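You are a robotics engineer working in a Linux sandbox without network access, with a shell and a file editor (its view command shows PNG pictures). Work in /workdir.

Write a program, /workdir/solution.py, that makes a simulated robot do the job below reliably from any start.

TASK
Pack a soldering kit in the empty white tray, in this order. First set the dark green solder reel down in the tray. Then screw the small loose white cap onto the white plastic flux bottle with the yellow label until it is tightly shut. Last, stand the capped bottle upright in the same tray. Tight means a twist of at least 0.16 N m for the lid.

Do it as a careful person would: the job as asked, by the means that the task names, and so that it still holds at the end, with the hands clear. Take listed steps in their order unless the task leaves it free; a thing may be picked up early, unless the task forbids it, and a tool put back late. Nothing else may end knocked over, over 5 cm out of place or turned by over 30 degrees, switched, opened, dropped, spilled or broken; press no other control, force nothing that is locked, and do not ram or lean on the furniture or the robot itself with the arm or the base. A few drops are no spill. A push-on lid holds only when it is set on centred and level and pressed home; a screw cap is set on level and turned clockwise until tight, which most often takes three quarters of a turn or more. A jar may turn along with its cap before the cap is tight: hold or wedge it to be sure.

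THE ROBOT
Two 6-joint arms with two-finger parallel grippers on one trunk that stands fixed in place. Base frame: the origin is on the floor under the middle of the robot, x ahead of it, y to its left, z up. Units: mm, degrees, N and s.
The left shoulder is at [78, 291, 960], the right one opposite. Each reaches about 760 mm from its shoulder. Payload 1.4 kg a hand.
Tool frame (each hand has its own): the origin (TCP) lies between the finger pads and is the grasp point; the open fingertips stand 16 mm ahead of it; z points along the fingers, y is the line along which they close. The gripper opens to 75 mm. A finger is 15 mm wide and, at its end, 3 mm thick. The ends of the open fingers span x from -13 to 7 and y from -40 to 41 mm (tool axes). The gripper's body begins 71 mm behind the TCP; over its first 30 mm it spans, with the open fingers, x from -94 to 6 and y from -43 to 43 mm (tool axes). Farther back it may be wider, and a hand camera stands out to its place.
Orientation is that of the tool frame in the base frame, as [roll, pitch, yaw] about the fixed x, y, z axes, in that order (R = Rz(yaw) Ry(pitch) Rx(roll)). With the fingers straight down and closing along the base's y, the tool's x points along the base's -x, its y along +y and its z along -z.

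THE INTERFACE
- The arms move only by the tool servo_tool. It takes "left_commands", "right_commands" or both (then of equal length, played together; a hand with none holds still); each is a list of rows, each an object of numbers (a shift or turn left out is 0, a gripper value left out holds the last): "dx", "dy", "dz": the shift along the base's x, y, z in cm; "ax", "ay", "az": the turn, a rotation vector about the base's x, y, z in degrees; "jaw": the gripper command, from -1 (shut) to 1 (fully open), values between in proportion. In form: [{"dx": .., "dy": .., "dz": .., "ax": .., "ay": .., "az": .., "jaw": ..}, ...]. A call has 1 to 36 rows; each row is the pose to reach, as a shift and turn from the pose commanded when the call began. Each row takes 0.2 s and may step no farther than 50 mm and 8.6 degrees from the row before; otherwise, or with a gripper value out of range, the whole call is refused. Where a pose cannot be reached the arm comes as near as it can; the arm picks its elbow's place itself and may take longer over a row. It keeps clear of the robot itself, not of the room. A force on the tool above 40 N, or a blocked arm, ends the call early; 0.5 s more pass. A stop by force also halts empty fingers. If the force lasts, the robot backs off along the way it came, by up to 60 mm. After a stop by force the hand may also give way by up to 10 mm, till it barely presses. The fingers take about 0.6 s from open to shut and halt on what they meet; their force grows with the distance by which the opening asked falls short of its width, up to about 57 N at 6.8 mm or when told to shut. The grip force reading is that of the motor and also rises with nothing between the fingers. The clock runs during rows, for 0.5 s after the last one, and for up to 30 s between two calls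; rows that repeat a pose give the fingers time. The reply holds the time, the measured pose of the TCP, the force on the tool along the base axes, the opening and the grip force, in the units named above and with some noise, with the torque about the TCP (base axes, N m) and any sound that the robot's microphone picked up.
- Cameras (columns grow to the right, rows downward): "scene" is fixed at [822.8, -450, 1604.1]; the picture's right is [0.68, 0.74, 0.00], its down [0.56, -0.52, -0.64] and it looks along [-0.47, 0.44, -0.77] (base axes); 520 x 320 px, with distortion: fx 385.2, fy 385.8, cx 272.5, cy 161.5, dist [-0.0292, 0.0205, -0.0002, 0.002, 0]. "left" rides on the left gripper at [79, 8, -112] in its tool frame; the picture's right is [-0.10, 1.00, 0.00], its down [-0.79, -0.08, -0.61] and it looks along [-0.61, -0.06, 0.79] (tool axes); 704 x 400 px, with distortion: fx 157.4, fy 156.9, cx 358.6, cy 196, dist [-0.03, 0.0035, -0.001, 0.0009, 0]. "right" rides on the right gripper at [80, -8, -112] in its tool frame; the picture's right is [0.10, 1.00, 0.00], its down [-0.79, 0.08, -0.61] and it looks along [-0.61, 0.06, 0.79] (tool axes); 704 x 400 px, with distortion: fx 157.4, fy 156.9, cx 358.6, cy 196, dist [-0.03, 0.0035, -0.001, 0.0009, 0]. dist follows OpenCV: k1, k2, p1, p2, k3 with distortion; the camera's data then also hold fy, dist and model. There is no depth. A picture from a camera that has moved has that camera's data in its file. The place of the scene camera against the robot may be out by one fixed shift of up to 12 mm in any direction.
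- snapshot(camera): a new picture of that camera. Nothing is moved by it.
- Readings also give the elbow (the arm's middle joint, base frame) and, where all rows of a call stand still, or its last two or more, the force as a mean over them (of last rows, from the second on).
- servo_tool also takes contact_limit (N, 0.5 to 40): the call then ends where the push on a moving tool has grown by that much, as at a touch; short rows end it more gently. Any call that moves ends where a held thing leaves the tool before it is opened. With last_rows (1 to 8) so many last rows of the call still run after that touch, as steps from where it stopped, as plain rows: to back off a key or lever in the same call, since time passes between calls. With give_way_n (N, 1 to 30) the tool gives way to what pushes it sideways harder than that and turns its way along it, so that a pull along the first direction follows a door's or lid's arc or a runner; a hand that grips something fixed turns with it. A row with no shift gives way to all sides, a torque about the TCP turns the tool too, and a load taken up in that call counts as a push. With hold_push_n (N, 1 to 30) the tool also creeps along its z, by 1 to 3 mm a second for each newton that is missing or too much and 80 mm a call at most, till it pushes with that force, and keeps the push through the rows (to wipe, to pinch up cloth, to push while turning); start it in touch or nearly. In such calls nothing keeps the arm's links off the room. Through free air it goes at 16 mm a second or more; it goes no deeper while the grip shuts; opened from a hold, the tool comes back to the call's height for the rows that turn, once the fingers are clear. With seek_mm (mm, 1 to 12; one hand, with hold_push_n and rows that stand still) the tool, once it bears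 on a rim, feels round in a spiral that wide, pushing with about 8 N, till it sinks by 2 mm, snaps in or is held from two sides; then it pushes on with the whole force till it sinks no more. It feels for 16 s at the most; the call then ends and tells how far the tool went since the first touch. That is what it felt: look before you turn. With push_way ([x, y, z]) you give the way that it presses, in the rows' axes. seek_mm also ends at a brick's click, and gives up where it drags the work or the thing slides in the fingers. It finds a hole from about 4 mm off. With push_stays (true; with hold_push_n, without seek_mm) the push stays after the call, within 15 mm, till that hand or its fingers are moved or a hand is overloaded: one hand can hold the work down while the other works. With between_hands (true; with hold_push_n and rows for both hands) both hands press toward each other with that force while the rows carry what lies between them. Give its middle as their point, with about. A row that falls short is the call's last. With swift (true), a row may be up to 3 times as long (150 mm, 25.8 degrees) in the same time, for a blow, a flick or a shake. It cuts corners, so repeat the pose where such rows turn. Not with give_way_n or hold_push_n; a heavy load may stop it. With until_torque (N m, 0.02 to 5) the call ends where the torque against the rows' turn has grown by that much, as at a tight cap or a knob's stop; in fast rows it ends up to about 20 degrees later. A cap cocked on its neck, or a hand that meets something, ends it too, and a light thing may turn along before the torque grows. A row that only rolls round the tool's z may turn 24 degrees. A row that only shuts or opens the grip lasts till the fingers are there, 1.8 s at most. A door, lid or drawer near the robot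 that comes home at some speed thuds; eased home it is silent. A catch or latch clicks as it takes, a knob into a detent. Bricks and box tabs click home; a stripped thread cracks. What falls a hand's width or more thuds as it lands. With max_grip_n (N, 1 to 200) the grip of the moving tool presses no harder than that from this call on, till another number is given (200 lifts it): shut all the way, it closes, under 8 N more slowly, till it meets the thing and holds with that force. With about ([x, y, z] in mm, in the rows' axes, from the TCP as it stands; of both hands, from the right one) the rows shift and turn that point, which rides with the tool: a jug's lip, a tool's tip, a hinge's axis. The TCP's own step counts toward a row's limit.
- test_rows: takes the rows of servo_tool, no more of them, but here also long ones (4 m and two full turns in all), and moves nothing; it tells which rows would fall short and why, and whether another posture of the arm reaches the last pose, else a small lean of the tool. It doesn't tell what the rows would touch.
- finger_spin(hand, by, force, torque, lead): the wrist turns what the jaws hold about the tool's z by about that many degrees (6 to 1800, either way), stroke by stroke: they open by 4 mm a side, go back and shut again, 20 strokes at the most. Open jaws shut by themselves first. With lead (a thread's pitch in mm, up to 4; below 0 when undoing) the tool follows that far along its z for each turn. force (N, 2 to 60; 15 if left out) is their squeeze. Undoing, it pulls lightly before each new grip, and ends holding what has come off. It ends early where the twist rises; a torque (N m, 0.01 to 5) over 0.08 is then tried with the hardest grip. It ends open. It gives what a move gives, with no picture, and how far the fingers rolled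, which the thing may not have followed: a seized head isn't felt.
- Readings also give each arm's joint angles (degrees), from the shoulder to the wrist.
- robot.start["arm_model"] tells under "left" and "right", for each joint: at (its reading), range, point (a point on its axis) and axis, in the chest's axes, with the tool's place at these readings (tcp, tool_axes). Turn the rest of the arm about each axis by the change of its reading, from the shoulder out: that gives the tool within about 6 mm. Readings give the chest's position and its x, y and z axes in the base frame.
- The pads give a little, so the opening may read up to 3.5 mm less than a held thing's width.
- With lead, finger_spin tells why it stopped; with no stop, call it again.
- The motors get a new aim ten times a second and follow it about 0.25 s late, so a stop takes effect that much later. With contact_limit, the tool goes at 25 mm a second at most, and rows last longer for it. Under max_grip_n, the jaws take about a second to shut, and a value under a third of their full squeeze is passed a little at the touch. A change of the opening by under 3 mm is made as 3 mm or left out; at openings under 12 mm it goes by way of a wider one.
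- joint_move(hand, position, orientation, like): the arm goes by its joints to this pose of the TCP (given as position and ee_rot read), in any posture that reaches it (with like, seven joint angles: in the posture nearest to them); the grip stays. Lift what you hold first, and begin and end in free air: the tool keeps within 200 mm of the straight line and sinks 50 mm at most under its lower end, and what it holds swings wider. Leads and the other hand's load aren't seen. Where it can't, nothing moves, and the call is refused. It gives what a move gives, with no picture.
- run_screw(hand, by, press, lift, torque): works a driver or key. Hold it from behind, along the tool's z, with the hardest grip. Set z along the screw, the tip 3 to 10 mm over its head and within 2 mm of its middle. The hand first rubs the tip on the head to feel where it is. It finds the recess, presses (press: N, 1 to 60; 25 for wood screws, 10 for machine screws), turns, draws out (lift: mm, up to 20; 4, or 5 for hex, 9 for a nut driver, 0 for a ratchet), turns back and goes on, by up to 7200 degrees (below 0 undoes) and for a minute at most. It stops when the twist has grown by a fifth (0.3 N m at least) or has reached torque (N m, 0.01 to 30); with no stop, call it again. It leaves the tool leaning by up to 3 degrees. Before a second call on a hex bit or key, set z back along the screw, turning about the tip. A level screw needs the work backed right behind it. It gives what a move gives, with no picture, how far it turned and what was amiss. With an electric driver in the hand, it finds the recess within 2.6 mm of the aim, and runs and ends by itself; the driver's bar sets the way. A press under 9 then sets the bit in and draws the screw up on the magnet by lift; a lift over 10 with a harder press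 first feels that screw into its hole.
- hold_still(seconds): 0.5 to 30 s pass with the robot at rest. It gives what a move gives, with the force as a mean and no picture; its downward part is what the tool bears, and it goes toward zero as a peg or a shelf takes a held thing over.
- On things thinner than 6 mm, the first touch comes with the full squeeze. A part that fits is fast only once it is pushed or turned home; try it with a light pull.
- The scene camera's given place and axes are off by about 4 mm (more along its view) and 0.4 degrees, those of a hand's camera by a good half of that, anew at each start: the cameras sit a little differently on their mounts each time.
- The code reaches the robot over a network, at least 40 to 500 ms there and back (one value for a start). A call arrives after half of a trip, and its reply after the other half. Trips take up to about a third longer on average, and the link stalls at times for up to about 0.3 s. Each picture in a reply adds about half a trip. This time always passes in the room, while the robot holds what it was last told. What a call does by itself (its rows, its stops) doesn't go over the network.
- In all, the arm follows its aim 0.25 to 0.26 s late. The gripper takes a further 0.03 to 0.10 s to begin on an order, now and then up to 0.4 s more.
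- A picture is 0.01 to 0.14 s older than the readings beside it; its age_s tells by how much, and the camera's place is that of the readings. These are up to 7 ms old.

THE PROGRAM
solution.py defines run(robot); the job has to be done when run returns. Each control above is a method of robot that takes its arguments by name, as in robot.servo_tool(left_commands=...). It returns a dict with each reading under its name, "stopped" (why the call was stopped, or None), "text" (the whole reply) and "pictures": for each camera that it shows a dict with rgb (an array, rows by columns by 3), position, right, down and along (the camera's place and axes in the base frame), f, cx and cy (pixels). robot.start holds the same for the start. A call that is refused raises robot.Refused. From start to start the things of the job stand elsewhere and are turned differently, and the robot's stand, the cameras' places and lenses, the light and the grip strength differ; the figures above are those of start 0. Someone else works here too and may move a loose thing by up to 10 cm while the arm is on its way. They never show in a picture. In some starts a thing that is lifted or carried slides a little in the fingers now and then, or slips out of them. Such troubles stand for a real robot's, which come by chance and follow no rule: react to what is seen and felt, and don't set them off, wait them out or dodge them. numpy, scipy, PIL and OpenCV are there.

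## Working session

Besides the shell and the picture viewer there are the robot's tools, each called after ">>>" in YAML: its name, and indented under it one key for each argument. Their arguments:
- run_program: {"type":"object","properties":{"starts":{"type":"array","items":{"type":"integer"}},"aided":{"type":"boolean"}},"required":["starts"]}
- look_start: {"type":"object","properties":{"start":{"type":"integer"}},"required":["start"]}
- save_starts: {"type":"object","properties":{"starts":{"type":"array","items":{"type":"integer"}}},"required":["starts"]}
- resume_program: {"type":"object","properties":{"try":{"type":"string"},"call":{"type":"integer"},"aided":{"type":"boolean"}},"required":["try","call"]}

Start 0 reads:
clock: 0.0
left_position: [297.6, 148.5, 1013.7]
left_ee_rot: [-179.5, -0.1, 179.8]
left_contact_force: [0.1, 0.5, -0.8]
left_moment: [-0.03, -0.03, -0.01]
left_grip_width: 74.9
left_grip_force: 0.1
left_joint angles: [28.1, 10.8, 0.0, 85.1, 84.0, 89.5, 27.9]
left_elbow: [121.1, 266.9, 1219.0]
right_position: [276.2, -447.7, 987.7]
right_ee_rot: [-179.4, -0.1, 179.8]
right_contact_force: [0.0, 0.9, 0.9]
right_moment: [0.01, -0.03, 0.02]
right_grip_width: 74.9
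right_grip_force: 0.1
right_joint angles: [-29.3, 5.7, 0.0, 96.9, 77.2, 90.5, -29.1]
right_elbow: [100.1, -323.0, 1223.1]
chest position: [0.1, 0.0, 960.0]
chest axes: [[1.0, -0.0002, 0.0], [0.0002, 1.0, 0.0], [0.0, 0.0, 1.0]]
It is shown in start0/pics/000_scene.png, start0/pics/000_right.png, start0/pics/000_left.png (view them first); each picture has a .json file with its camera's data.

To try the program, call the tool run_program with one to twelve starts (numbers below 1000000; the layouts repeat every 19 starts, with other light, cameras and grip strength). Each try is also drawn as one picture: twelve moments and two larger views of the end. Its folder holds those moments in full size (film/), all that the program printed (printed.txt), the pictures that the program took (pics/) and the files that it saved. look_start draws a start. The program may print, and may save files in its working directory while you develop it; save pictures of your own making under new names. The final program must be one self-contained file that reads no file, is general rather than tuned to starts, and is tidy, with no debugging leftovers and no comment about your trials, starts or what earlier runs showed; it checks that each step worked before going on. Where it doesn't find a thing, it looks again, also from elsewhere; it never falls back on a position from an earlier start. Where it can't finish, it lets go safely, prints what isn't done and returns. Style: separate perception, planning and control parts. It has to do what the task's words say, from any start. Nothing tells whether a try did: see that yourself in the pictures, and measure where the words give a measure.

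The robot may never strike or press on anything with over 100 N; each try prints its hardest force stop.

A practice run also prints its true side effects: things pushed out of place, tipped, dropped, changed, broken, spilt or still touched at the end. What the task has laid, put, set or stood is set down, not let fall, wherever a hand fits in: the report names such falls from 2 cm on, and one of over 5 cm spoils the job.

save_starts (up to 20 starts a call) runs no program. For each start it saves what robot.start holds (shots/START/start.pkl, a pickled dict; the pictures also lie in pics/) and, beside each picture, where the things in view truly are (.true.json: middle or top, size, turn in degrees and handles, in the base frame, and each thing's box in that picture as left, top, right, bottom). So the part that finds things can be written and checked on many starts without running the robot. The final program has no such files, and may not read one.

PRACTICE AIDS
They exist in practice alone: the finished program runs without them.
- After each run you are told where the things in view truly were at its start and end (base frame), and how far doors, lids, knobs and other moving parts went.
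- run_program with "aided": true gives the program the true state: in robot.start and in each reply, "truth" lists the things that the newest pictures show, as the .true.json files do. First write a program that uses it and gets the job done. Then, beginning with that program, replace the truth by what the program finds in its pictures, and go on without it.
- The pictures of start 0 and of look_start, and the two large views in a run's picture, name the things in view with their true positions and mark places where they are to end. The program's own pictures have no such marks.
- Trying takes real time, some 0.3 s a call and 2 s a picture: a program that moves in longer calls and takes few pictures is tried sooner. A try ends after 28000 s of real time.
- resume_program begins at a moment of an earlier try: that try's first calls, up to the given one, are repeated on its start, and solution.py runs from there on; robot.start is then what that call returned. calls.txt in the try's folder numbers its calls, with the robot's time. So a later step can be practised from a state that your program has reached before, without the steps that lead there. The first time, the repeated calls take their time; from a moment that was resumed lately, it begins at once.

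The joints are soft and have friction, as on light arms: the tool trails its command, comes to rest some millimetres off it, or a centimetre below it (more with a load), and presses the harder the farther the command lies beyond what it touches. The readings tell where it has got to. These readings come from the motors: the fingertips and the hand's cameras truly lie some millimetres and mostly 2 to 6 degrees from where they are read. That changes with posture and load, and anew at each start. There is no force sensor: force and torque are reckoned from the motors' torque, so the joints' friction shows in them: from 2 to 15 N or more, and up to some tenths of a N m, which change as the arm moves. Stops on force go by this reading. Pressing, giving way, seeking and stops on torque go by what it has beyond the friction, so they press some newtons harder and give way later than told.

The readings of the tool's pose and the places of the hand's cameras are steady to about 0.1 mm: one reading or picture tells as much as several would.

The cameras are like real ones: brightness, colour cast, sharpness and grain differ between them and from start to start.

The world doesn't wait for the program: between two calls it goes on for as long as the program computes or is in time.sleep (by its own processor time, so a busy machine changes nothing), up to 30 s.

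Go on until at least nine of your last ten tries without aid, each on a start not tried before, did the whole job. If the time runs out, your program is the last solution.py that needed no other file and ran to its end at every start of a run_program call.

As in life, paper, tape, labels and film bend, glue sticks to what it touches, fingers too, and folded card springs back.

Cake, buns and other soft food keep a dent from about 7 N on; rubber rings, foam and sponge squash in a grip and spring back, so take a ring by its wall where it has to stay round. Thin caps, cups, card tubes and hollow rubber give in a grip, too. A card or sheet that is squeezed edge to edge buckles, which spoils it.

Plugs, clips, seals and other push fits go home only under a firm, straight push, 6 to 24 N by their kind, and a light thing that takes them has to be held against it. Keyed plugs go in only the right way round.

```bash
cd /workdir; ls -laR . | head -50; cat start0/pics/*.json; nproc; free -g; python3 -V; pip list 2>/dev/null
```

```text
.:
total 16
drwxr-xr-x  4 agent agent 4096 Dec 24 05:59 .
drwxr-xr-x 22 root  root  4096 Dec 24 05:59 ..
drwxr-xr-x  2 agent agent 4096 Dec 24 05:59 pics
drwxr-xr-x  3 agent agent 4096 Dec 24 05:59 start0

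./pics:
total 8
drwxr-xr-x 2 agent agent 4096 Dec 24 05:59 .
drwxr-xr-x 4 agent agent 4096 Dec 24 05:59 ..

./start0:
total 12
drwxr-xr-x 3 agent agent 4096 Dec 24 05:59 .
drwxr-xr-x 4 agent agent 4096 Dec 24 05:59 ..
drwxr-xr-x 2 agent agent 4096 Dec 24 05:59 pics

./start0/pics:
total 1060
drwxr-xr-x 2 agent agent   4096 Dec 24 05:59 .
drwxr-xr-x 3 agent agent   4096 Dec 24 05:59 ..
-rw-r--r-- 1 agent agent    273 Jan  1  1970 000_left.json
-rw-r--r-- 1 agent agent 402138 Jan  1  1970 000_left.png
-rw-r--r-- 1 agent agent    273 Jan  1  1970 000_right.json
-rw-r--r-- 1 agent agent 407590 Jan  1  1970 000_right.png
-rw-r--r-- 1 agent agent    274 Jan  1  1970 000_scene.json
-rw-r--r-- 1 agent agent 247181 Jan  1  1970 000_scene.png
{"position": [217.8, 157.2, 1125.2], "right": [0.1006, 0.9949, -0.0083], "down": [0.7877, -0.0746, 0.6115], "along": [0.6078, -0.068, -0.7912], "f": 157.4, "cx": 358.6, "cy": 196.0, "fy": 156.9, "dist": [-0.03, 0.0035, -0.001, 0.0009, 0], "model": "radial", "age_s": 0.036}{"position": [196.2, -453.1, 1100.4], "right": [-0.0941, 0.9955, -0.0107], "down": [0.7875, 0.0809, 0.611], "along": [0.6092, 0.0491, -0.7915], "f": 157.4, "cx": 358.6, "cy": 196.0, "fy": 156.9, "dist": [-0.03, 0.0035, -0.001, 0.0009, 0], "model": "radial", "age_s": 0.039}{"position": [822.8, -450.0, 1604.1], "right": [0.6775, 0.7356, 0.0], "down": [0.5634, -0.5189, -0.6429], "along": [-0.4729, 0.4356, -0.7659], "f": 385.2, "cx": 272.5, "cy": 161.5, "fy": 385.8, "dist": [-0.0292, 0.0205, -0.0002, 0.002, 0], "model": "radial", "age_s": 0.034}2
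               total        used        free      shared  buff/cache   available
Mem:               3           0           3           0           0           3
Swap:              0           0           0
Python 3.13.15
```

View /workdir/start0/pics/000_scene.png

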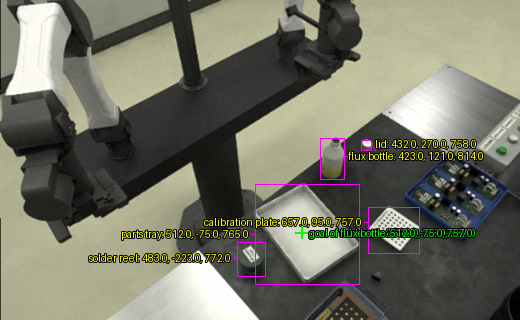

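View /workdir/start0/pics/000_right.png

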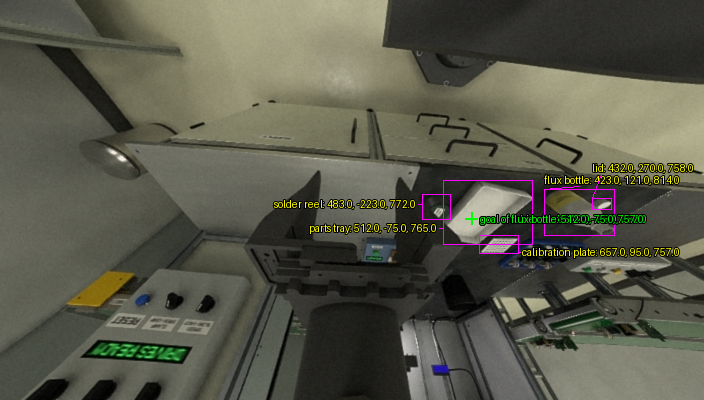

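View /workdir/start0/pics/000_left.png

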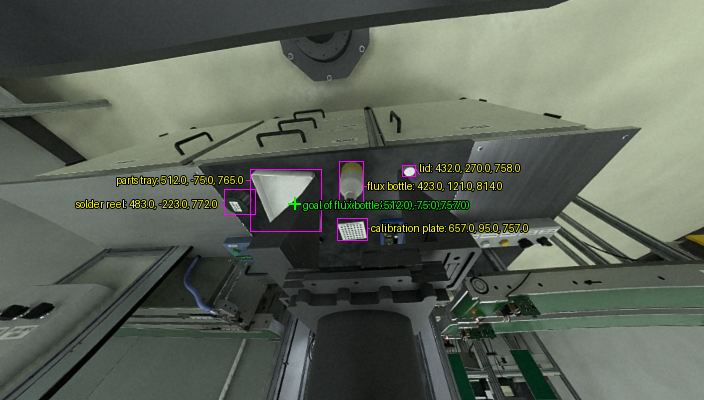

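>>> save_starts:
  starts: [0,1,2,3,4,5,6,7,8,9,10,11,12,13,14,15,16,17,18]

```text
shots/0: start.pkl, pics/000_scene.true.json, pics/000_right.true.json, pics/000_left.true.json
shots/1: start.pkl, pics/000_scene.true.json, pics/000_right.true.json, pics/000_left.true.json
shots/2: start.pkl, pics/000_scene.true.json, pics/000_right.true.json, pics/000_left.true.json
shots/3: start.pkl, pics/000_scene.true.json, pics/000_right.true.json, pics/000_left.true.json
shots/4: start.pkl, pics/000_scene.true.json, pics/000_right.true.json, pics/000_left.true.json
shots/5: start.pkl, pics/000_scene.true.json, pics/000_right.true.json, pics/000_left.true.json
shots/6: start.pkl, pics/000_scene.true.json, pics/000_right.true.json, pics/000_left.true.json
shots/7: start.pkl, pics/000_scene.true.json, pics/000_right.true.json, pics/000_left.true.json
shots/8: start.pkl, pics/000_scene.true.json, pics/000_right.true.json, pics/000_left.true.json
shots/9: start.pkl, pics/000_scene.true.json, pics/000_right.true.json, pics/000_left.true.json
shots/10: start.pkl, pics/000_scene.true.json, pics/000_right.true.json, pics/000_left.true.json
shots/11: start.pkl, pics/000_scene.true.json, pics/000_right.true.json, pics/000_left.true.json
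shots/12: start.pkl, pics/000_scene.true.json, pics/000_right.true.json, pics/000_left.true.json
shots/13: start.pkl, pics/000_scene.true.json, pics/000_right.true.json, pics/000_left.true.json
shots/14: start.pkl, pics/000_scene.true.json, pics/000_right.true.json, pics/000_left.true.json
shots/15: start.pkl, pics/000_scene.true.json, pics/000_right.true.json, pics/000_left.true.json
shots/16: start.pkl, pics/000_scene.true.json, pics/000_right.true.json, pics/000_left.true.json
shots/17: start.pkl, pics/000_scene.true.json, pics/000_right.true.json, pics/000_left.true.json
shots/18: start.pkl, pics/000_scene.true.json, pics/000_right.true.json, pics/000_left.true.json
```

```bash
cd /workdir; ls shots/0 shots/0/pics; cat shots/0/pics/000_scene.true.json; echo; python3 -c "
import pickle, numpy as np
np.set_printoptions(suppress=True, precision=3)
d=pickle.load(open('shots/0/start.pkl','rb'))
for k,v in d.items():
    if k=='pictures':
        for c,p in v.items():
            print(c,{a:(b.shape if a=='rgb' else b) for a,b in p.items()})
    else: print(k,':',v)
"; python3 -c "import cv2,scipy,numpy,PIL;print(cv2.__version__,scipy.__version__,numpy.__version__,PIL.__version__)"; python3 -c "import matplotlib; print(matplotlib.__version__)"; python3 -c "import sklearn"; python3 -c "import torch"; which gcc g++ cc
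```

```text
shots/0:
pics
start.pkl

shots/0/pics:
000_left.json
000_left.png
000_left.true.json
000_right.json
000_right.png
000_right.true.json
000_scene.json
000_scene.png
000_scene.true.json
{"time_s": 0.0, "things": [{"name": "solder reel", "centre": [483.0, -223.0, 772.0], "size": [64.0, 64.0, 44.0], "yaw": 173.0, "tilt": 0, "foot_top_z": [750.0, 794.0], "box": [237, 242, 265, 276]}, {"name": "parts tray", "centre": [512.0, -75.0, 765.0], "size": [160.0, 220.0, 30.0], "yaw": 81.0, "tilt": 0, "foot_top_z": [750.0, 780.0], "box": [255, 184, 359, 284]}, {"name": "flux bottle", "centre": [423.0, 121.0, 814.0], "size": [56.0, 56.0, 128.0], "yaw": -31.0, "tilt": 0, "foot_top_z": [750.0, 878.0], "box": [320, 138, 344, 179]}, {"name": "lid", "centre": [432.0, 270.0, 758.0], "size": [28.0, 28.0, 16.0], "yaw": -90.0, "tilt": 0, "foot_top_z": [750.0, 766.0], "box": [361, 140, 371, 150]}, {"name": "calibration plate", "centre": [657.0, 95.0, 757.0], "size": [90.0, 90.0, 15.0], "yaw": -86.0, "tilt": 0, "foot_top_z": [750.0, 765.0], "box": [368, 207, 419, 253]}]}
stopped : None
text : clock: 0.0
left_position: [297.6, 148.5, 1013.7]
left_ee_rot: [-179.5, -0.1, 179.8]
left_contact_force: [0.1, 0.5, -0.8]
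left_moment: [-0.03, -0.03, -0.01]
left_grip_width: 74.9
left_grip_force: 0.1
left_joint angles: [28.1, 10.8, 0.0, 85.1, 84.0, 89.5, 27.9]
left_elbow: [121.1, 266.9, 1219.0]
right_position: [276.2, -447.7, 987.7]
right_ee_rot: [-179.4, -0.1, 179.8]
right_contact_force: [0.0, 0.9, 0.9]
right_moment: [0.01, -0.03, 0.02]
right_grip_width: 74.9
right_grip_force: 0.1
right_joint angles: [-29.3, 5.7, 0.0, 96.9, 77.2, 90.5, -29.1]
right_elbow: [100.1, -323.0, 1223.1]
chest position: [0.1, 0.0, 960.0]
chest axes: [[1.0, -0.0002, 0.0], [0.0002, 1.0, 0.0], [0.0, 0.0, 1.0]]
clock : 0.0
left_position : [297.6, 148.5, 1013.7]
left_ee_rot : [-179.5, -0.1, 179.8]
left_contact_force : [0.1, 0.5, -0.8]
left_moment : [-0.03, -0.03, -0.01]
left_grip_width : 74.9
left_grip_force : 0.1
left_joint angles : [28.1, 10.8, 0.0, 85.1, 84.0, 89.5, 27.9]
left_elbow : [121.1, 266.9, 1219.0]
right_position : [276.2, -447.7, 987.7]
right_ee_rot : [-179.4, -0.1, 179.8]
right_contact_force : [0.0, 0.9, 0.9]
right_moment : [0.01, -0.03, 0.02]
right_grip_width : 74.9
right_grip_force : 0.1
right_joint angles : [-29.3, 5.7, 0.0, 96.9, 77.2, 90.5, -29.1]
right_elbow : [100.1, -323.0, 1223.1]
chest position : [0.1, 0.0, 960.0]
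chest axes : [[1.0, -0.0002, 0.0], [0.0002, 1.0, 0.0], [0.0, 0.0, 1.0]]
scene {'position': array([ 822.8, -450. , 1604.1]), 'right': array([0.677, 0.736, 0.   ]), 'down': array([ 0.563, -0.519, -0.643]), 'along': array([-0.473,  0.436, -0.766]), 'f': 385.2, 'cx': 272.5, 'cy': 161.5, 'fy': 385.8, 'dist': array([-0.029,  0.021, -0.   ,  0.002,  0.   ]), 'model': 'radial', 'age_s': 0.034, 'rgb': (320, 520, 3)}
right {'position': array([ 196.2, -453.1, 1100.4]), 'right': array([-0.094,  0.996, -0.011]), 'down': array([0.787, 0.081, 0.611]), 'along': array([ 0.609,  0.049, -0.791]), 'f': 157.4, 'cx': 358.6, 'cy': 196.0, 'fy': 156.9, 'dist': array([-0.03 ,  0.004, -0.001,  0.001,  0.   ]), 'model': 'radial', 'age_s': 0.039, 'rgb': (400, 704, 3)}
left {'position': array([ 217.8,  157.2, 1125.2]), 'right': array([ 0.101,  0.995, -0.008]), 'down': array([ 0.788, -0.075,  0.612]), 'along': array([ 0.608, -0.068, -0.791]), 'f': 157.4, 'cx': 358.6, 'cy': 196.0, 'fy': 156.9, 'dist': array([-0.03 ,  0.004, -0.001,  0.001,  0.   ]), 'model': 'radial', 'age_s': 0.036, 'rgb': (400, 704, 3)}
arm_model : {'left': {'at': [28.06, 10.8, 0.0, 85.1, 84.0, 89.53, 27.89], 'range': [[-148.0, 173.0], [-88.0, 118.0], [0.0, 0.0], [2.0, 175.0], [-88.0, 88.0], [2.0, 178.0], [-118.0, 118.0]], 'point': [[60.0, 300.0, -40.9], [77.6, 290.6, 0.0], [77.6, 290.6, 0.0], [121.3, 267.3, 259.3], [341.8, 149.8, 293.8], [376.8, 131.2, 219.9], [341.9, 149.5, 184.5]], 'axis': [[0.0, 0.0, -1.0], [0.4703, 0.8825, 0.0], [0.0, 0.0, 0.0], [0.4703, 0.8825, 0.0], [0.4703, 0.8825, 0.0], [0.8825, -0.4703, 0.0016], [0.0024, 0.008, 1.0]], 'slides': [False, False, False, False, False, False, False], 'tcp': [297.5, 148.5, 53.6], 'tool_axes': [[-1.0, 0.003, 0.0024], [0.0029, 1.0, -0.008], [-0.0024, -0.008, -1.0]]}, 'right': {'at':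 [-29.27, 5.68, 0.0, 96.89, 77.19, 90.55, -29.1], 'range': [[-148.0, 173.0], [-88.0, 118.0], [0.0, 0.0], [2.0, 175.0], [-88.0, 88.0], [2.0, 178.0], [-118.0, 118.0]], 'point': [[60.0, -300.0, -40.9], [77.5, -309.8, 0.0], [77.5, -309.8, 0.0], [100.3, -322.5, 262.7], [320.2, -445.9, 267.9], [355.0, -465.3, 194.1], [320.5, -446.4, 158.6]], 'axis': [[0.0, 0.0, 1.0], [0.489, 0.8723, 0.0], [0.0, 0.0, 0.0], [0.489, 0.8723, 0.0], [0.489, 0.8723, 0.0], [-0.8723, 0.489, -0.0042], [-0.001, -0.0104, -0.9999]], 'slides': [False, False, False, False, False, False, False], 'tcp': [276.3, -447.6, 27.7], 'tool_axes': [[-1.0, 0.003, 0.0009], [0.003, 0.9999, -0.0104], [-0.001, -0.0104, -0.9999]]}}
4.12.0 1.16.1 2.3.5 12.3.0Traceback (most recent call last):
  File "<string>", line 1, in <module>
    import matplotlib; print(matplotlib.__version__)
    ^^^^^^^^^^^^^^^^^
ModuleNotFoundError: No module named 'matplotlib'
Traceback (most recent call last):
  File "<string>", line 1, in <module>
    import sklearn
ModuleNotFoundError: No module named 'sklearn'
Traceback (most recent call last):
  File "<string>", line 1, in <module>
    import torch
ModuleNotFoundError: No module named 'torch'
which: no gcc in (/usr/local/sbin:/usr/local/bin:/usr/sbin:/usr/bin:/sbin:/bin)
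which: no g++ in (/usr/local/sbin:/usr/local/bin:/usr/sbin:/usr/bin:/sbin:/bin)
which: no cc in (/usr/local/sbin:/usr/local/bin:/usr/sbin:/usr/bin:/sbin:/bin)
```

```bash
cd /workdir; mkdir -p dev view; cat > dev/overview.py <<'E'
import pickle, json, numpy as np, cv2
ims=[]
for s in range(19):
    d=pickle.load(open(f'shots/{s}/start.pkl','rb'))
    th={}
    for c in ['scene','left','right']:
        for t in json.load(open(f'shots/{s}/pics/000_{c}.true.json'))['things']:
            th[t['name']]=t
    p=d['pictures']['scene']
    print(s,'L',d['left_position'],'R',d['right_position'],'chest',d['chest position'],'cam',p['position'],p['f'],p['rgb'].shape, d['pictures']['left']['f'],d['pictures']['left']['rgb'].shape)
    for n,t in th.items(): print('    ',n,t['centre'],t['size'],t['yaw'],t['foot_top_z'])
    im=p['rgb'][:,:,::-1].copy(); cv2.putText(im,str(s),(5,25),0,0.9,(0,0,255),2); ims.append(im)
ims.append(ims[0]*0)
for k in range(0,20,9):
    sub=(ims[k:k+9]+[ims[-1]]*9)[:9]
    cv2.imwrite(f'view/scenes{k}.png',np.vstack([np.hstack(sub[i:i+3]) for i in range(0,9,3)]))
E
python3 dev/overview.py
```

```text
0 L [297.6, 148.5, 1013.7] R [276.2, -447.7, 987.7] chest [0.1, 0.0, 960.0] cam [ 822.8 -450.  1604.1] 385.2 (320, 520, 3) 157.4 (400, 704, 3)
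     solder reel [483.0, -223.0, 772.0] [64.0, 64.0, 44.0] 173.0 [750.0, 794.0]
     parts tray [512.0, -75.0, 765.0] [160.0, 220.0, 30.0] 81.0 [750.0, 780.0]
     flux bottle [423.0, 121.0, 814.0] [56.0, 56.0, 128.0] -31.0 [750.0, 878.0]
     lid [432.0, 270.0, 758.0] [28.0, 28.0, 16.0] -90.0 [750.0, 766.0]
     calibration plate [657.0, 95.0, 757.0] [90.0, 90.0, 15.0] -86.0 [750.0, 765.0]
1 L [259.1, 86.5, 1024.5] R [296.0, -151.4, 989.3] chest [-0.0, -0.1, 960.1] cam [ 548.1 -675.5 1503.8] 358.9 (320, 520, 3) 157.4 (400, 704, 3)
     solder reel [414.0, -371.0, 772.0] [64.0, 64.0, 44.0] -179.0 [750.0, 794.0]
     parts tray [503.0, -118.0, 765.0] [160.0, 220.0, 30.0] 131.0 [750.0, 780.0]
     flux bottle [400.0, 160.0, 814.0] [56.0, 56.0, 128.0] 100.0 [750.0, 878.0]
     lid [490.0, 172.0, 758.0] [28.0, 28.0, 16.0] -90.0 [750.0, 766.0]
2 L [294.0, 155.4, 989.6] R [279.9, -438.7, 1023.2] chest [-0.0, 0.1, 960.0] cam [1039.1  221.1 1426.6] 430.1 (320, 520, 3) 157.4 (400, 704, 3)
     solder reel [503.0, -334.0, 772.0] [64.0, 64.0, 44.0] -52.0 [750.0, 794.0]
     parts tray [509.0, -69.0, 765.0] [160.0, 220.0, 30.0] -87.0 [750.0, 780.0]
     flux bottle [491.0, 200.0, 814.0] [56.0, 56.0, 128.0] 155.0 [750.0, 878.0]
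     lid [468.0, 270.0, 758.0] [28.0, 28.0, 16.0] -90.0 [750.0, 766.0]
3 L [310.2, 123.9, 990.0] R [272.5, -447.7, 1014.1] chest [-0.0, -0.1, 960.1] cam [1032.3  290.3 1439.6] 430.1 (320, 520, 3) 157.4 (400, 704, 3)
     solder reel [508.0, -288.0, 772.0] [64.0, 64.0, 44.0] -156.0 [750.0, 794.0]
     parts tray [549.0, -96.0, 765.0] [160.0, 220.0, 30.0] 161.0 [750.0, 780.0]
     flux bottle [500.0, 151.0, 814.0] [56.0, 56.0, 128.0] -88.0 [750.0, 878.0]
     lid [432.0, 270.0, 758.0] [28.0, 28.0, 16.0] -90.0 [750.0, 766.0]
     calibration plate [657.0, 95.0, 757.0] [90.0, 90.0, 15.0] -86.0 [750.0, 765.0]
4 L [309.7, 125.7, 989.9] R [301.2, -142.3, 989.2] chest [0.1, -0.1, 960.1] cam [1005.   347.8 1348.4] 430.1 (320, 520, 3) 157.4 (400, 704, 3)
     solder reel [535.0, -391.0, 772.0] [64.0, 64.0, 44.0] 174.0 [750.0, 794.0]
     parts tray [546.0, -30.0, 765.0] [160.0, 220.0, 30.0] -13.0 [750.0, 780.0]
     flux bottle [474.0, 150.0, 814.0] [56.0, 56.0, 128.0] -133.0 [750.0, 878.0]
     lid [540.0, 239.0, 758.0] [28.0, 28.0, 16.0] -90.0 [750.0, 766.0]
5 L [256.6, 89.2, 1027.8] R [285.4, -173.2, 989.3] chest [-0.0, 0.2, 960.0] cam [1056.8  -26.5 1449.9] 430.1 (320, 520, 3) 157.4 (400, 704, 3)
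     solder reel [534.0, -414.0, 772.0] [64.0, 64.0, 44.0] -112.0 [750.0, 794.0]
     parts tray [462.0, -157.0, 765.0] [160.0, 220.0, 30.0] 0.0 [750.0, 780.0]
     flux bottle [423.0, 74.0, 814.0] [56.0, 56.0, 128.0] 72.0 [750.0, 878.0]
     lid [418.0, 170.0, 758.0] [28.0, 28.0, 16.0] -90.0 [750.0, 766.0]
6 L [296.7, 148.9, 989.6] R [271.7, -447.5, 987.0] chest [0.1, -0.0, 959.9] cam [1062.8 -454.6 1361. ] 409.4 (320, 520, 3) 157.4 (400, 704, 3)
     solder reel [587.0, -333.0, 772.0] [64.0, 64.0, 44.0] 163.0 [750.0, 794.0]
     parts tray [521.0, -128.0, 765.0] [160.0, 220.0, 30.0] 8.0 [750.0, 780.0]
     flux bottle [486.0, 188.0, 814.0] [56.0, 56.0, 128.0] -115.0 [750.0, 878.0]
     lid [501.0, 270.0, 758.0] [28.0, 28.0, 16.0] -90.0 [750.0, 766.0]
7 L [285.7, 172.9, 1011.2] R [265.1, -68.5, 989.4] chest [-0.1, 0.1, 960.1] cam [ 765.5 -569.9 1313.9] 425.7 (320, 520, 3) 157.4 (400, 704, 3)
     solder reel [359.0, -295.0, 772.0] [64.0, 64.0, 44.0] 176.0 [750.0, 794.0]
     parts tray [394.0, -55.0, 765.0] [160.0, 220.0, 30.0] 0.0 [750.0, 780.0]
     flux bottle [488.0, 184.0, 814.0] [56.0, 56.0, 128.0] -68.0 [750.0, 878.0]
     lid [416.0, 220.0, 758.0] [28.0, 28.0, 16.0] -90.0 [750.0, 766.0]
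8 L [266.1, 56.5, 990.4] R [289.6, -160.1, 989.9] chest [-0.1, 0.0, 960.0] cam [ 886.7  224.6 1535.8] 414.9 (320, 520, 3) 157.4 (400, 704, 3)
     solder reel [434.0, -451.0, 772.0] [64.0, 64.0, 44.0] -53.0 [750.0, 794.0]
     parts tray [550.0, -182.0, 765.0] [160.0, 220.0, 30.0] 173.0 [750.0, 780.0]
     flux bottle [428.0, 43.0, 814.0] [56.0, 56.0, 128.0] -112.0 [750.0, 878.0]
     lid [490.0, 167.0, 758.0] [28.0, 28.0, 16.0] -90.0 [750.0, 766.0]
9 L [250.3, 106.2, 1015.4] R [265.8, -460.2, 988.0] chest [-0.1, -0.0, 960.1] cam [ 583.4 -779.6 1446.8] 365.9 (320, 520, 3) 157.4 (400, 704, 3)
     solder reel [675.0, -319.0, 772.0] [64.0, 64.0, 44.0] 104.0 [750.0, 794.0]
     parts tray [521.0, -131.0, 765.0] [160.0, 220.0, 30.0] -142.0 [750.0, 780.0]
     flux bottle [489.0, 124.0, 814.0] [56.0, 56.0, 128.0] 175.0 [750.0, 878.0]
     lid [570.0, 270.0, 758.0] [28.0, 28.0, 16.0] -90.0 [750.0, 766.0]
10 L [304.0, 134.8, 990.1] R [264.5, -457.2, 987.9] chest [-0.0, 0.0, 960.0] cam [ 979.5 -420.7 1452.8] 377.8 (320, 520, 3) 157.4 (400, 704, 3)
     solder reel [525.0, -397.0, 772.0] [64.0, 64.0, 44.0] -44.0 [750.0, 794.0]
     parts tray [524.0, -86.0, 765.0] [160.0, 220.0, 30.0] 169.0 [750.0, 780.0]
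     flux bottle [398.0, 141.0, 814.0] [56.0, 56.0, 128.0] 144.0 [750.0, 878.0]
     lid [490.0, 214.0, 758.0] [28.0, 28.0, 16.0] -90.0 [750.0, 766.0]
11 L [326.3, 225.1, 989.4] R [282.7, -433.6, 986.6] chest [-0.0, -0.1, 959.9] cam [ 997.3 -483.6 1357.4] 422.1 (320, 520, 3) 157.4 (400, 704, 3)
     solder reel [560.0, -228.0, 772.0] [64.0, 64.0, 44.0] -153.0 [750.0, 794.0]
     parts tray [486.0, -13.0, 765.0] [160.0, 220.0, 30.0] -85.0 [750.0, 780.0]
     flux bottle [496.0, 170.0, 814.0] [56.0, 56.0, 128.0] 95.0 [750.0, 878.0]
     lid [490.0, 239.0, 758.0] [28.0, 28.0, 16.0] -90.0 [750.0, 766.0]
12 L [288.3, 160.7, 989.1] R [290.3, -422.2, 987.1] chest [0.1, 0.1, 960.0] cam [1063.7   -3.6 1349.5] 430.1 (320, 520, 3) 157.4 (400, 704, 3)
     solder reel [511.0, -243.0, 772.0] [64.0, 64.0, 44.0] 41.0 [750.0, 794.0]
     parts tray [466.0, 17.0, 765.0] [160.0, 220.0, 30.0] -179.0 [750.0, 780.0]
     flux bottle [502.0, 196.0, 814.0] [56.0, 56.0, 128.0] 130.0 [750.0, 878.0]
     lid [419.0, 270.0, 758.0] [28.0, 28.0, 16.0] -90.0 [750.0, 766.0]
     calibration plate [644.0, 95.0, 757.0] [90.0, 90.0, 15.0] -86.0 [750.0, 765.0]
13 L [254.3, 96.3, 1020.8] R [265.5, -463.0, 990.5] chest [0.1, 0.0, 959.9] cam [ 999.9 -246.9 1434.1] 430.1 (320, 520, 3) 157.4 (400, 704, 3)
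     solder reel [387.0, -293.0, 772.0] [64.0, 64.0, 44.0] 91.0 [750.0, 794.0]
     parts tray [420.0, -118.0, 765.0] [160.0, 220.0, 30.0] -58.0 [750.0, 780.0]
     flux bottle [480.0, 130.0, 814.0] [56.0, 56.0, 128.0] 147.0 [750.0, 878.0]
     lid [394.0, 170.0, 758.0] [28.0, 28.0, 16.0] -90.0 [750.0, 766.0]Traceback (most recent call last):
  File "/workdir/dev/overview.py", line 11, in <module>
    for n,t in th.items(): print('    ',n,t['centre'],t['size'],t['yaw'],t['foot_top_z'])
                                                      ~^^^^^^^^
KeyError: 'size'
```

```bash
cd /workdir; sed -i "s/t\['centre'\],t\['size'\],t\['yaw'\],t\['foot_top_z'\]/{k:v for k,v in t.items() if k not in ('name','box','tilt')}/" dev/overview.py; python3 dev/overview.py | tail -32
```

```text
     parts tray {'centre': [420.0, -118.0, 765.0], 'size': [160.0, 220.0, 30.0], 'yaw': -58.0, 'foot_top_z': [750.0, 780.0]}
     flux bottle {'centre': [480.0, 130.0, 814.0], 'size': [56.0, 56.0, 128.0], 'yaw': 147.0, 'foot_top_z': [750.0, 878.0]}
     lid {'centre': [394.0, 170.0, 758.0], 'size': [28.0, 28.0, 16.0], 'yaw': -90.0, 'foot_top_z': [750.0, 766.0]}
     test button {'centre': [655.0, -460.0, 794.0], 'handles': [[655.0, -460.0, 798.0]], 'moves': 'slides', 'axis': [0.0, 0.0, -1.0], 'now': -0.0, 'shut_open': [0.0, 3.0]}
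14 L [304.3, 135.3, 989.8] R [273.5, -450.4, 987.3] chest [-0.0, -0.1, 960.0] cam [ 480.7 -668.6 1542.8] 355.2 (320, 520, 3) 157.4 (400, 704, 3)
     solder reel {'centre': [578.0, -311.0, 772.0], 'size': [64.0, 64.0, 44.0], 'yaw': -159.0, 'foot_top_z': [750.0, 794.0]}
     parts tray {'centre': [500.0, -67.0, 765.0], 'size': [160.0, 220.0, 30.0], 'yaw': 123.0, 'foot_top_z': [750.0, 780.0]}
     flux bottle {'centre': [477.0, 151.0, 814.0], 'size': [56.0, 56.0, 128.0], 'yaw': -34.0, 'foot_top_z': [750.0, 878.0]}
     lid {'centre': [519.0, 220.0, 758.0], 'size': [28.0, 28.0, 16.0], 'yaw': -90.0, 'foot_top_z': [750.0, 766.0]}
15 L [319.5, 231.1, 1017.5] R [283.7, -432.3, 987.1] chest [0.1, 0.0, 960.0] cam [ 779.4 -512.9 1479.8] 430.1 (320, 520, 3) 157.4 (400, 704, 3)
     solder reel {'centre': [384.0, -204.0, 772.0], 'size': [64.0, 64.0, 44.0], 'yaw': 51.0, 'foot_top_z': [750.0, 794.0]}
     parts tray {'centre': [430.0, -38.0, 765.0], 'size': [160.0, 220.0, 30.0], 'yaw': 86.0, 'foot_top_z': [750.0, 780.0]}
     flux bottle {'centre': [402.0, 142.0, 814.0], 'size': [56.0, 56.0, 128.0], 'yaw': 150.0, 'foot_top_z': [750.0, 878.0]}
     lid {'centre': [415.0, 270.0, 758.0], 'size': [28.0, 28.0, 16.0], 'yaw': -90.0, 'foot_top_z': [750.0, 766.0]}
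     test button {'centre': [655.0, -360.0, 794.0], 'handles': [[655.0, -360.0, 798.0]], 'moves': 'slides', 'axis': [0.0, 0.0, -1.0], 'now': -0.0, 'shut_open': [0.0, 3.0]}
     calibration plate {'centre': [640.0, 95.0, 757.0], 'size': [90.0, 90.0, 15.0], 'yaw': -86.0, 'foot_top_z': [750.0, 765.0]}
     power board {'centre': [690.0, 305.0, 781.0], 'size': [50.0, 150.0, 55.0], 'yaw': -92.0, 'foot_top_z': [754.0, 809.0]}
16 L [245.8, 116.9, 1030.9] R [304.3, -144.6, 1014.4] chest [-0.2, 0.1, 960.1] cam [1001.7   89.9 1400.6] 430.1 (320, 520, 3) 157.4 (400, 704, 3)
     solder reel {'centre': [407.0, -318.0, 772.0], 'size': [64.0, 64.0, 44.0], 'yaw': 102.0, 'foot_top_z': [750.0, 794.0]}
     parts tray {'centre': [512.0, -88.0, 765.0], 'size': [160.0, 220.0, 30.0], 'yaw': 176.0, 'foot_top_z': [750.0, 780.0]}
     flux bottle {'centre': [415.0, 81.0, 814.0], 'size': [56.0, 56.0, 128.0], 'yaw': -135.0, 'foot_top_z': [750.0, 878.0]}
     lid {'centre': [456.0, 220.0, 758.0], 'size': [28.0, 28.0, 16.0], 'yaw': -90.0, 'foot_top_z': [750.0, 766.0]}
17 L [292.1, 160.3, 990.0] R [273.6, -447.0, 1016.6] chest [-0.0, 0.1, 960.0] cam [ 942.   394.4 1355.3] 430.1 (320, 520, 3) 157.4 (400, 704, 3)
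     solder reel {'centre': [558.0, -274.0, 772.0], 'size': [64.0, 64.0, 44.0], 'yaw': -151.0, 'foot_top_z': [750.0, 794.0]}
     parts tray {'centre': [517.0, -125.0, 765.0], 'size': [160.0, 220.0, 30.0], 'yaw': -97.0, 'foot_top_z': [750.0, 780.0]}
     flux bottle {'centre': [548.0, 192.0, 814.0], 'size': [56.0, 56.0, 128.0], 'yaw': -65.0, 'foot_top_z': [750.0, 878.0]}
     lid {'centre': [472.0, 220.0, 758.0], 'size': [28.0, 28.0, 16.0], 'yaw': -90.0, 'foot_top_z': [750.0, 766.0]}
18 L [290.4, 159.1, 989.7] R [278.4, -439.8, 987.2] chest [0.1, 0.1, 960.1] cam [ 879.4  297.1 1523.1] 430.1 (320, 520, 3) 157.4 (400, 704, 3)
     solder reel {'centre': [542.0, -199.0, 772.0], 'size': [64.0, 64.0, 44.0], 'yaw': 134.0, 'foot_top_z': [750.0, 794.0]}
     parts tray {'centre': [499.0, -60.0, 765.0], 'size': [160.0, 220.0, 30.0], 'yaw': -90.0, 'foot_top_z': [750.0, 780.0]}
     flux bottle {'centre': [472.0, 140.0, 814.0], 'size': [56.0, 56.0, 128.0], 'yaw': -119.0, 'foot_top_z': [750.0, 878.0]}
     lid {'centre': [469.0, 270.0, 758.0], 'size': [28.0, 28.0, 16.0], 'yaw': -90.0, 'foot_top_z': [750.0, 766.0]}
```

View /workdir/view/scenes0.png

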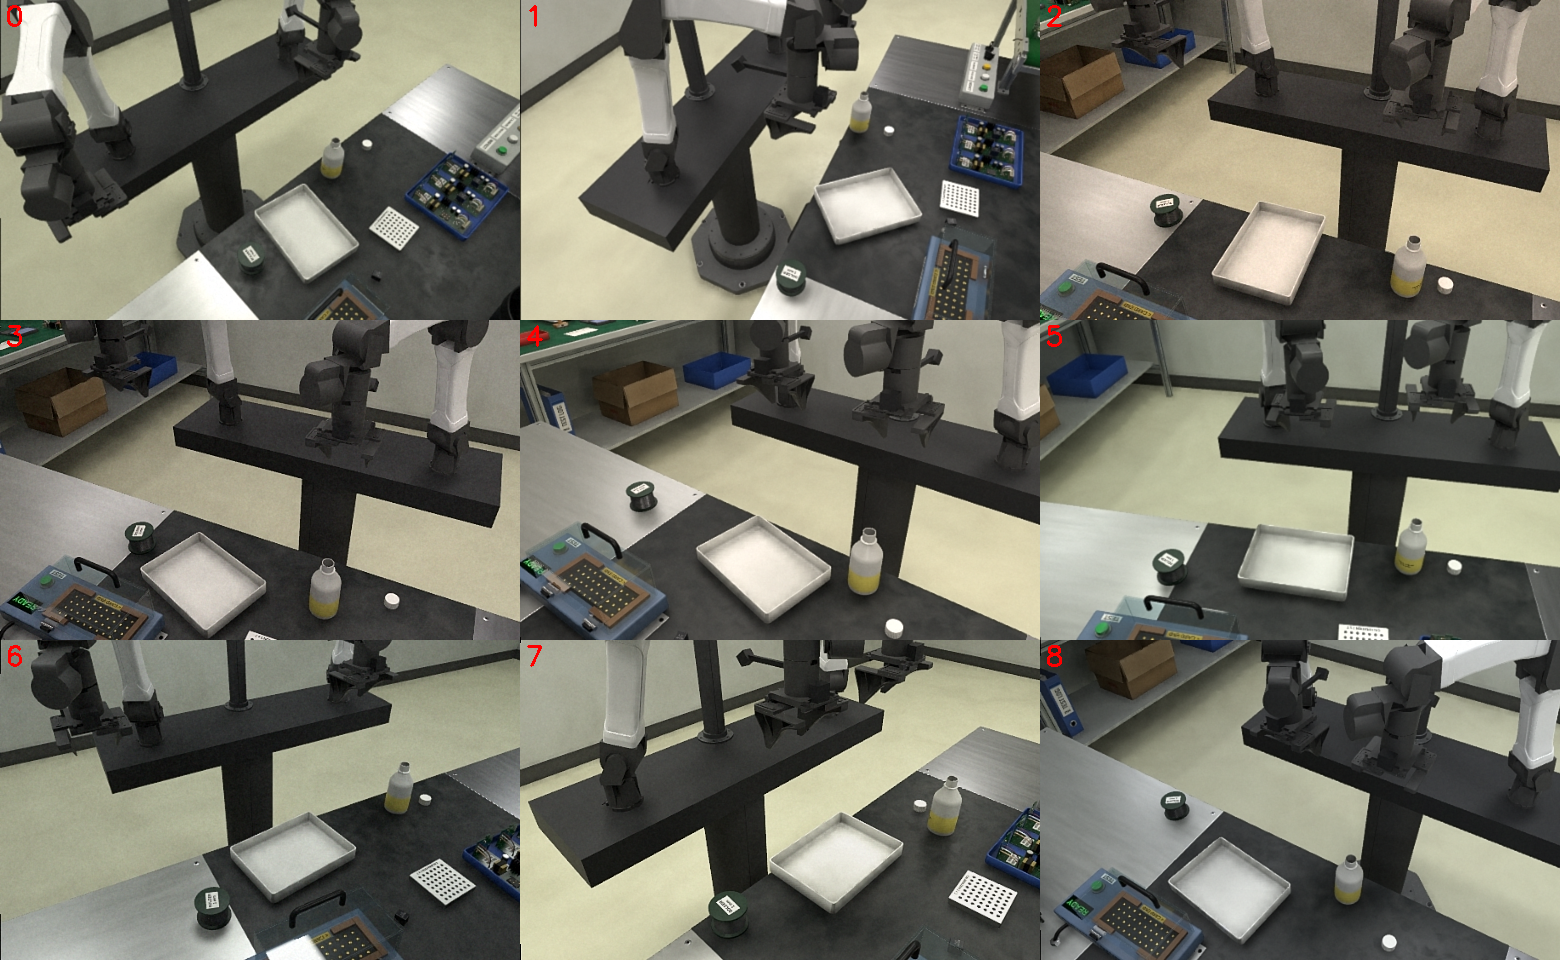

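View /workdir/view/scenes9.png

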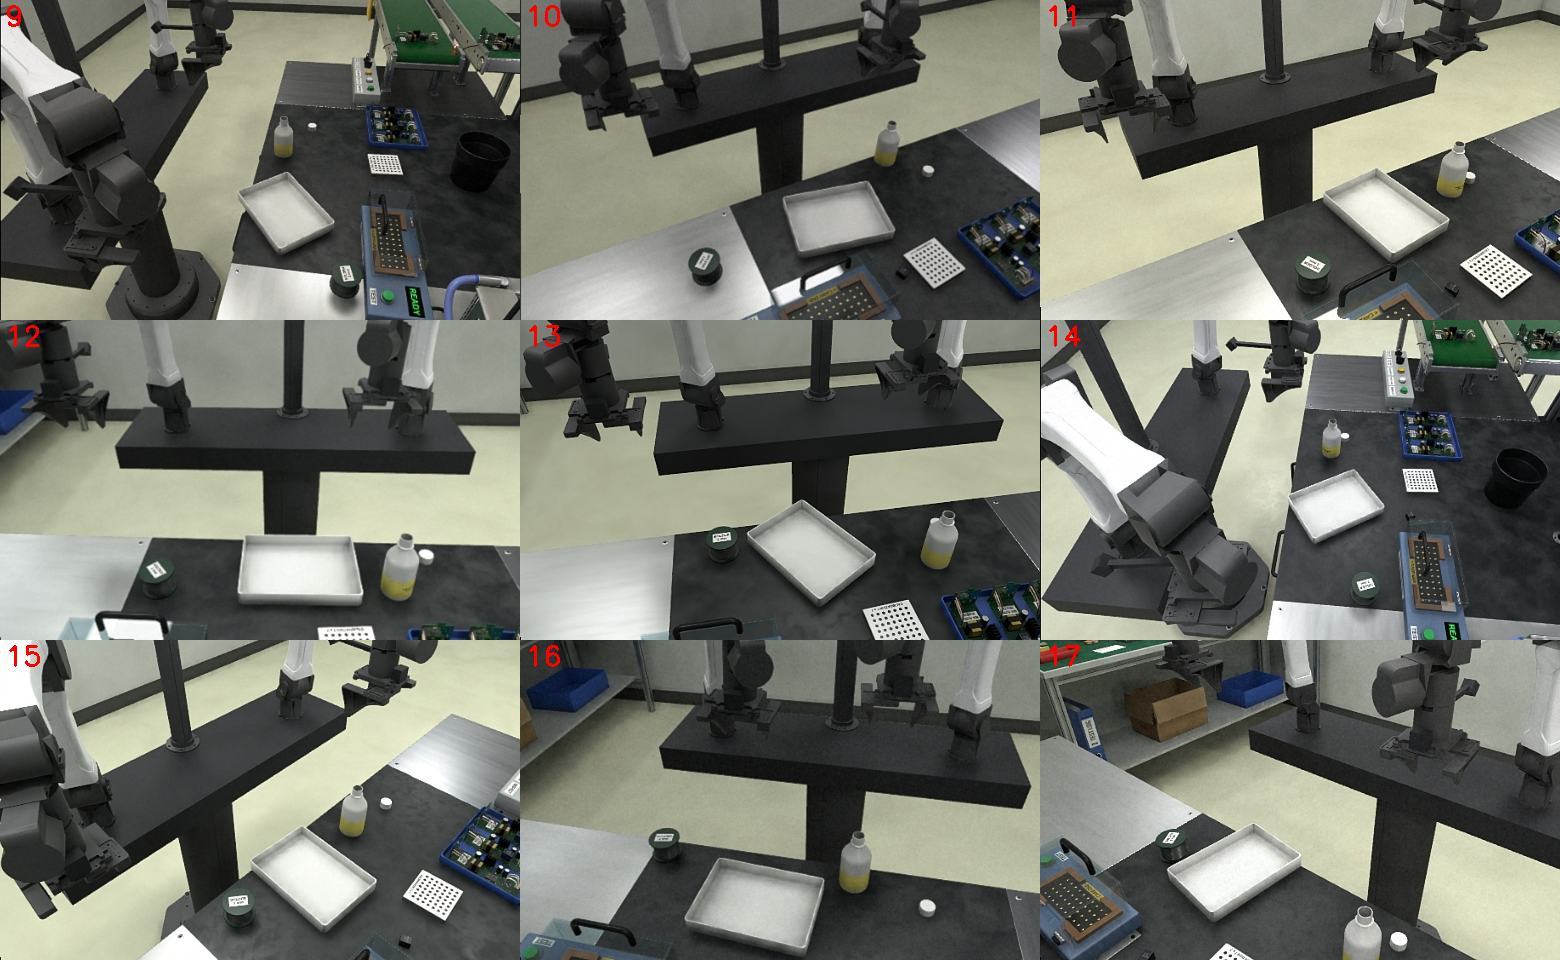

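```bash
cd /workdir; cat > dev/common.py <<'E'
import pickle, json, numpy as np, cv2
np.set_printoptions(suppress=True, precision=2, linewidth=160)
def proj(p,P):
    P=np.asarray(P,float).reshape(-1,3)-np.asarray(p['position'])
    R=np.array([p['right'],p['down'],p['along']]); Q=P@R.T
    x=Q[:,0]/Q[:,2]; y=Q[:,1]/Q[:,2]; k1,k2,p1,p2,k3=p['dist']; r2=x*x+y*y
    g=1+k1*r2+k2*r2**2+k3*r2**3
    return np.c_[p['f']*(x*g+2*p1*x*y+p2*(r2+2*x*x))+p['cx'], p['fy']*(y*g+p1*(r2+2*y*y)+2*p2*x*y)+p['cy']]
def load(s):
    d=pickle.load(open(f'/workdir/shots/{s}/start.pkl','rb')); th={}
    for c in ['scene','left','right']:
        for t in json.load(open(f'/workdir/shots/{s}/pics/000_{c}.true.json'))['things']: th[t['name']]=t
    return d,th
def circ(c,r,z,n=60):
    a=np.linspace(0,2*np.pi,n); return np.c_[c[0]+r*np.cos(a),c[1]+r*np.sin(a),np.full(n,z)]
E
cat > dev/crops.py <<'E'
from common import *
rows=[]
for name,half in [('flux bottle',45),('solder reel',30),('lid',15)]:
    r=[]
    for s in [2,4,7,11,13,17]:
        d,th=load(s); p=d['pictures']['scene']; u=proj(p,th[name]['centre'])[0]
        c=cv2.getRectSubPix(p['rgb'],(2*half+1,2*half+1),tuple(np.round(u)))
        r.append(cv2.resize(c,(260,260),interpolation=cv2.INTER_CUBIC)[:,:,::-1])
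    rows.append(np.hstack(r))
cv2.imwrite('../view/crops.png',np.vstack(rows))
ims=[]
for s,c in [(2,'left'),(7,'left'),(4,'right'),(8,'right')]:
    d,th=load(s); p=d['pictures'][c]; im=p['rgb'][:,:,::-1].copy()
    for n in ['flux bottle','solder reel','lid']:
        t=th[n]
        for z in t['foot_top_z']:
            cv2.polylines(im,[np.int32(proj(p,circ(t['centre'],t['size'][0]/2,z)))],False,(0,0,255),1)
    t=th['parts tray']; a=np.radians(t['yaw']); R=np.array([[np.cos(a),-np.sin(a)],[np.sin(a),np.cos(a)]])
    q=np.array([[1,1],[1,-1],[-1,-1],[-1,1]])*[80,110]@R.T+t['centre'][:2]
    cv2.polylines(im,[np.int32(proj(p,np.c_[q,np.full(4,780)]))],True,(0,0,255),1)
    ims.append(im)
cv2.imwrite('../view/hand.png',np.vstack([np.hstack(ims[:2]),np.hstack(ims[2:])]))
E
cd dev; python3 crops.py
```

```text
(no output)
```

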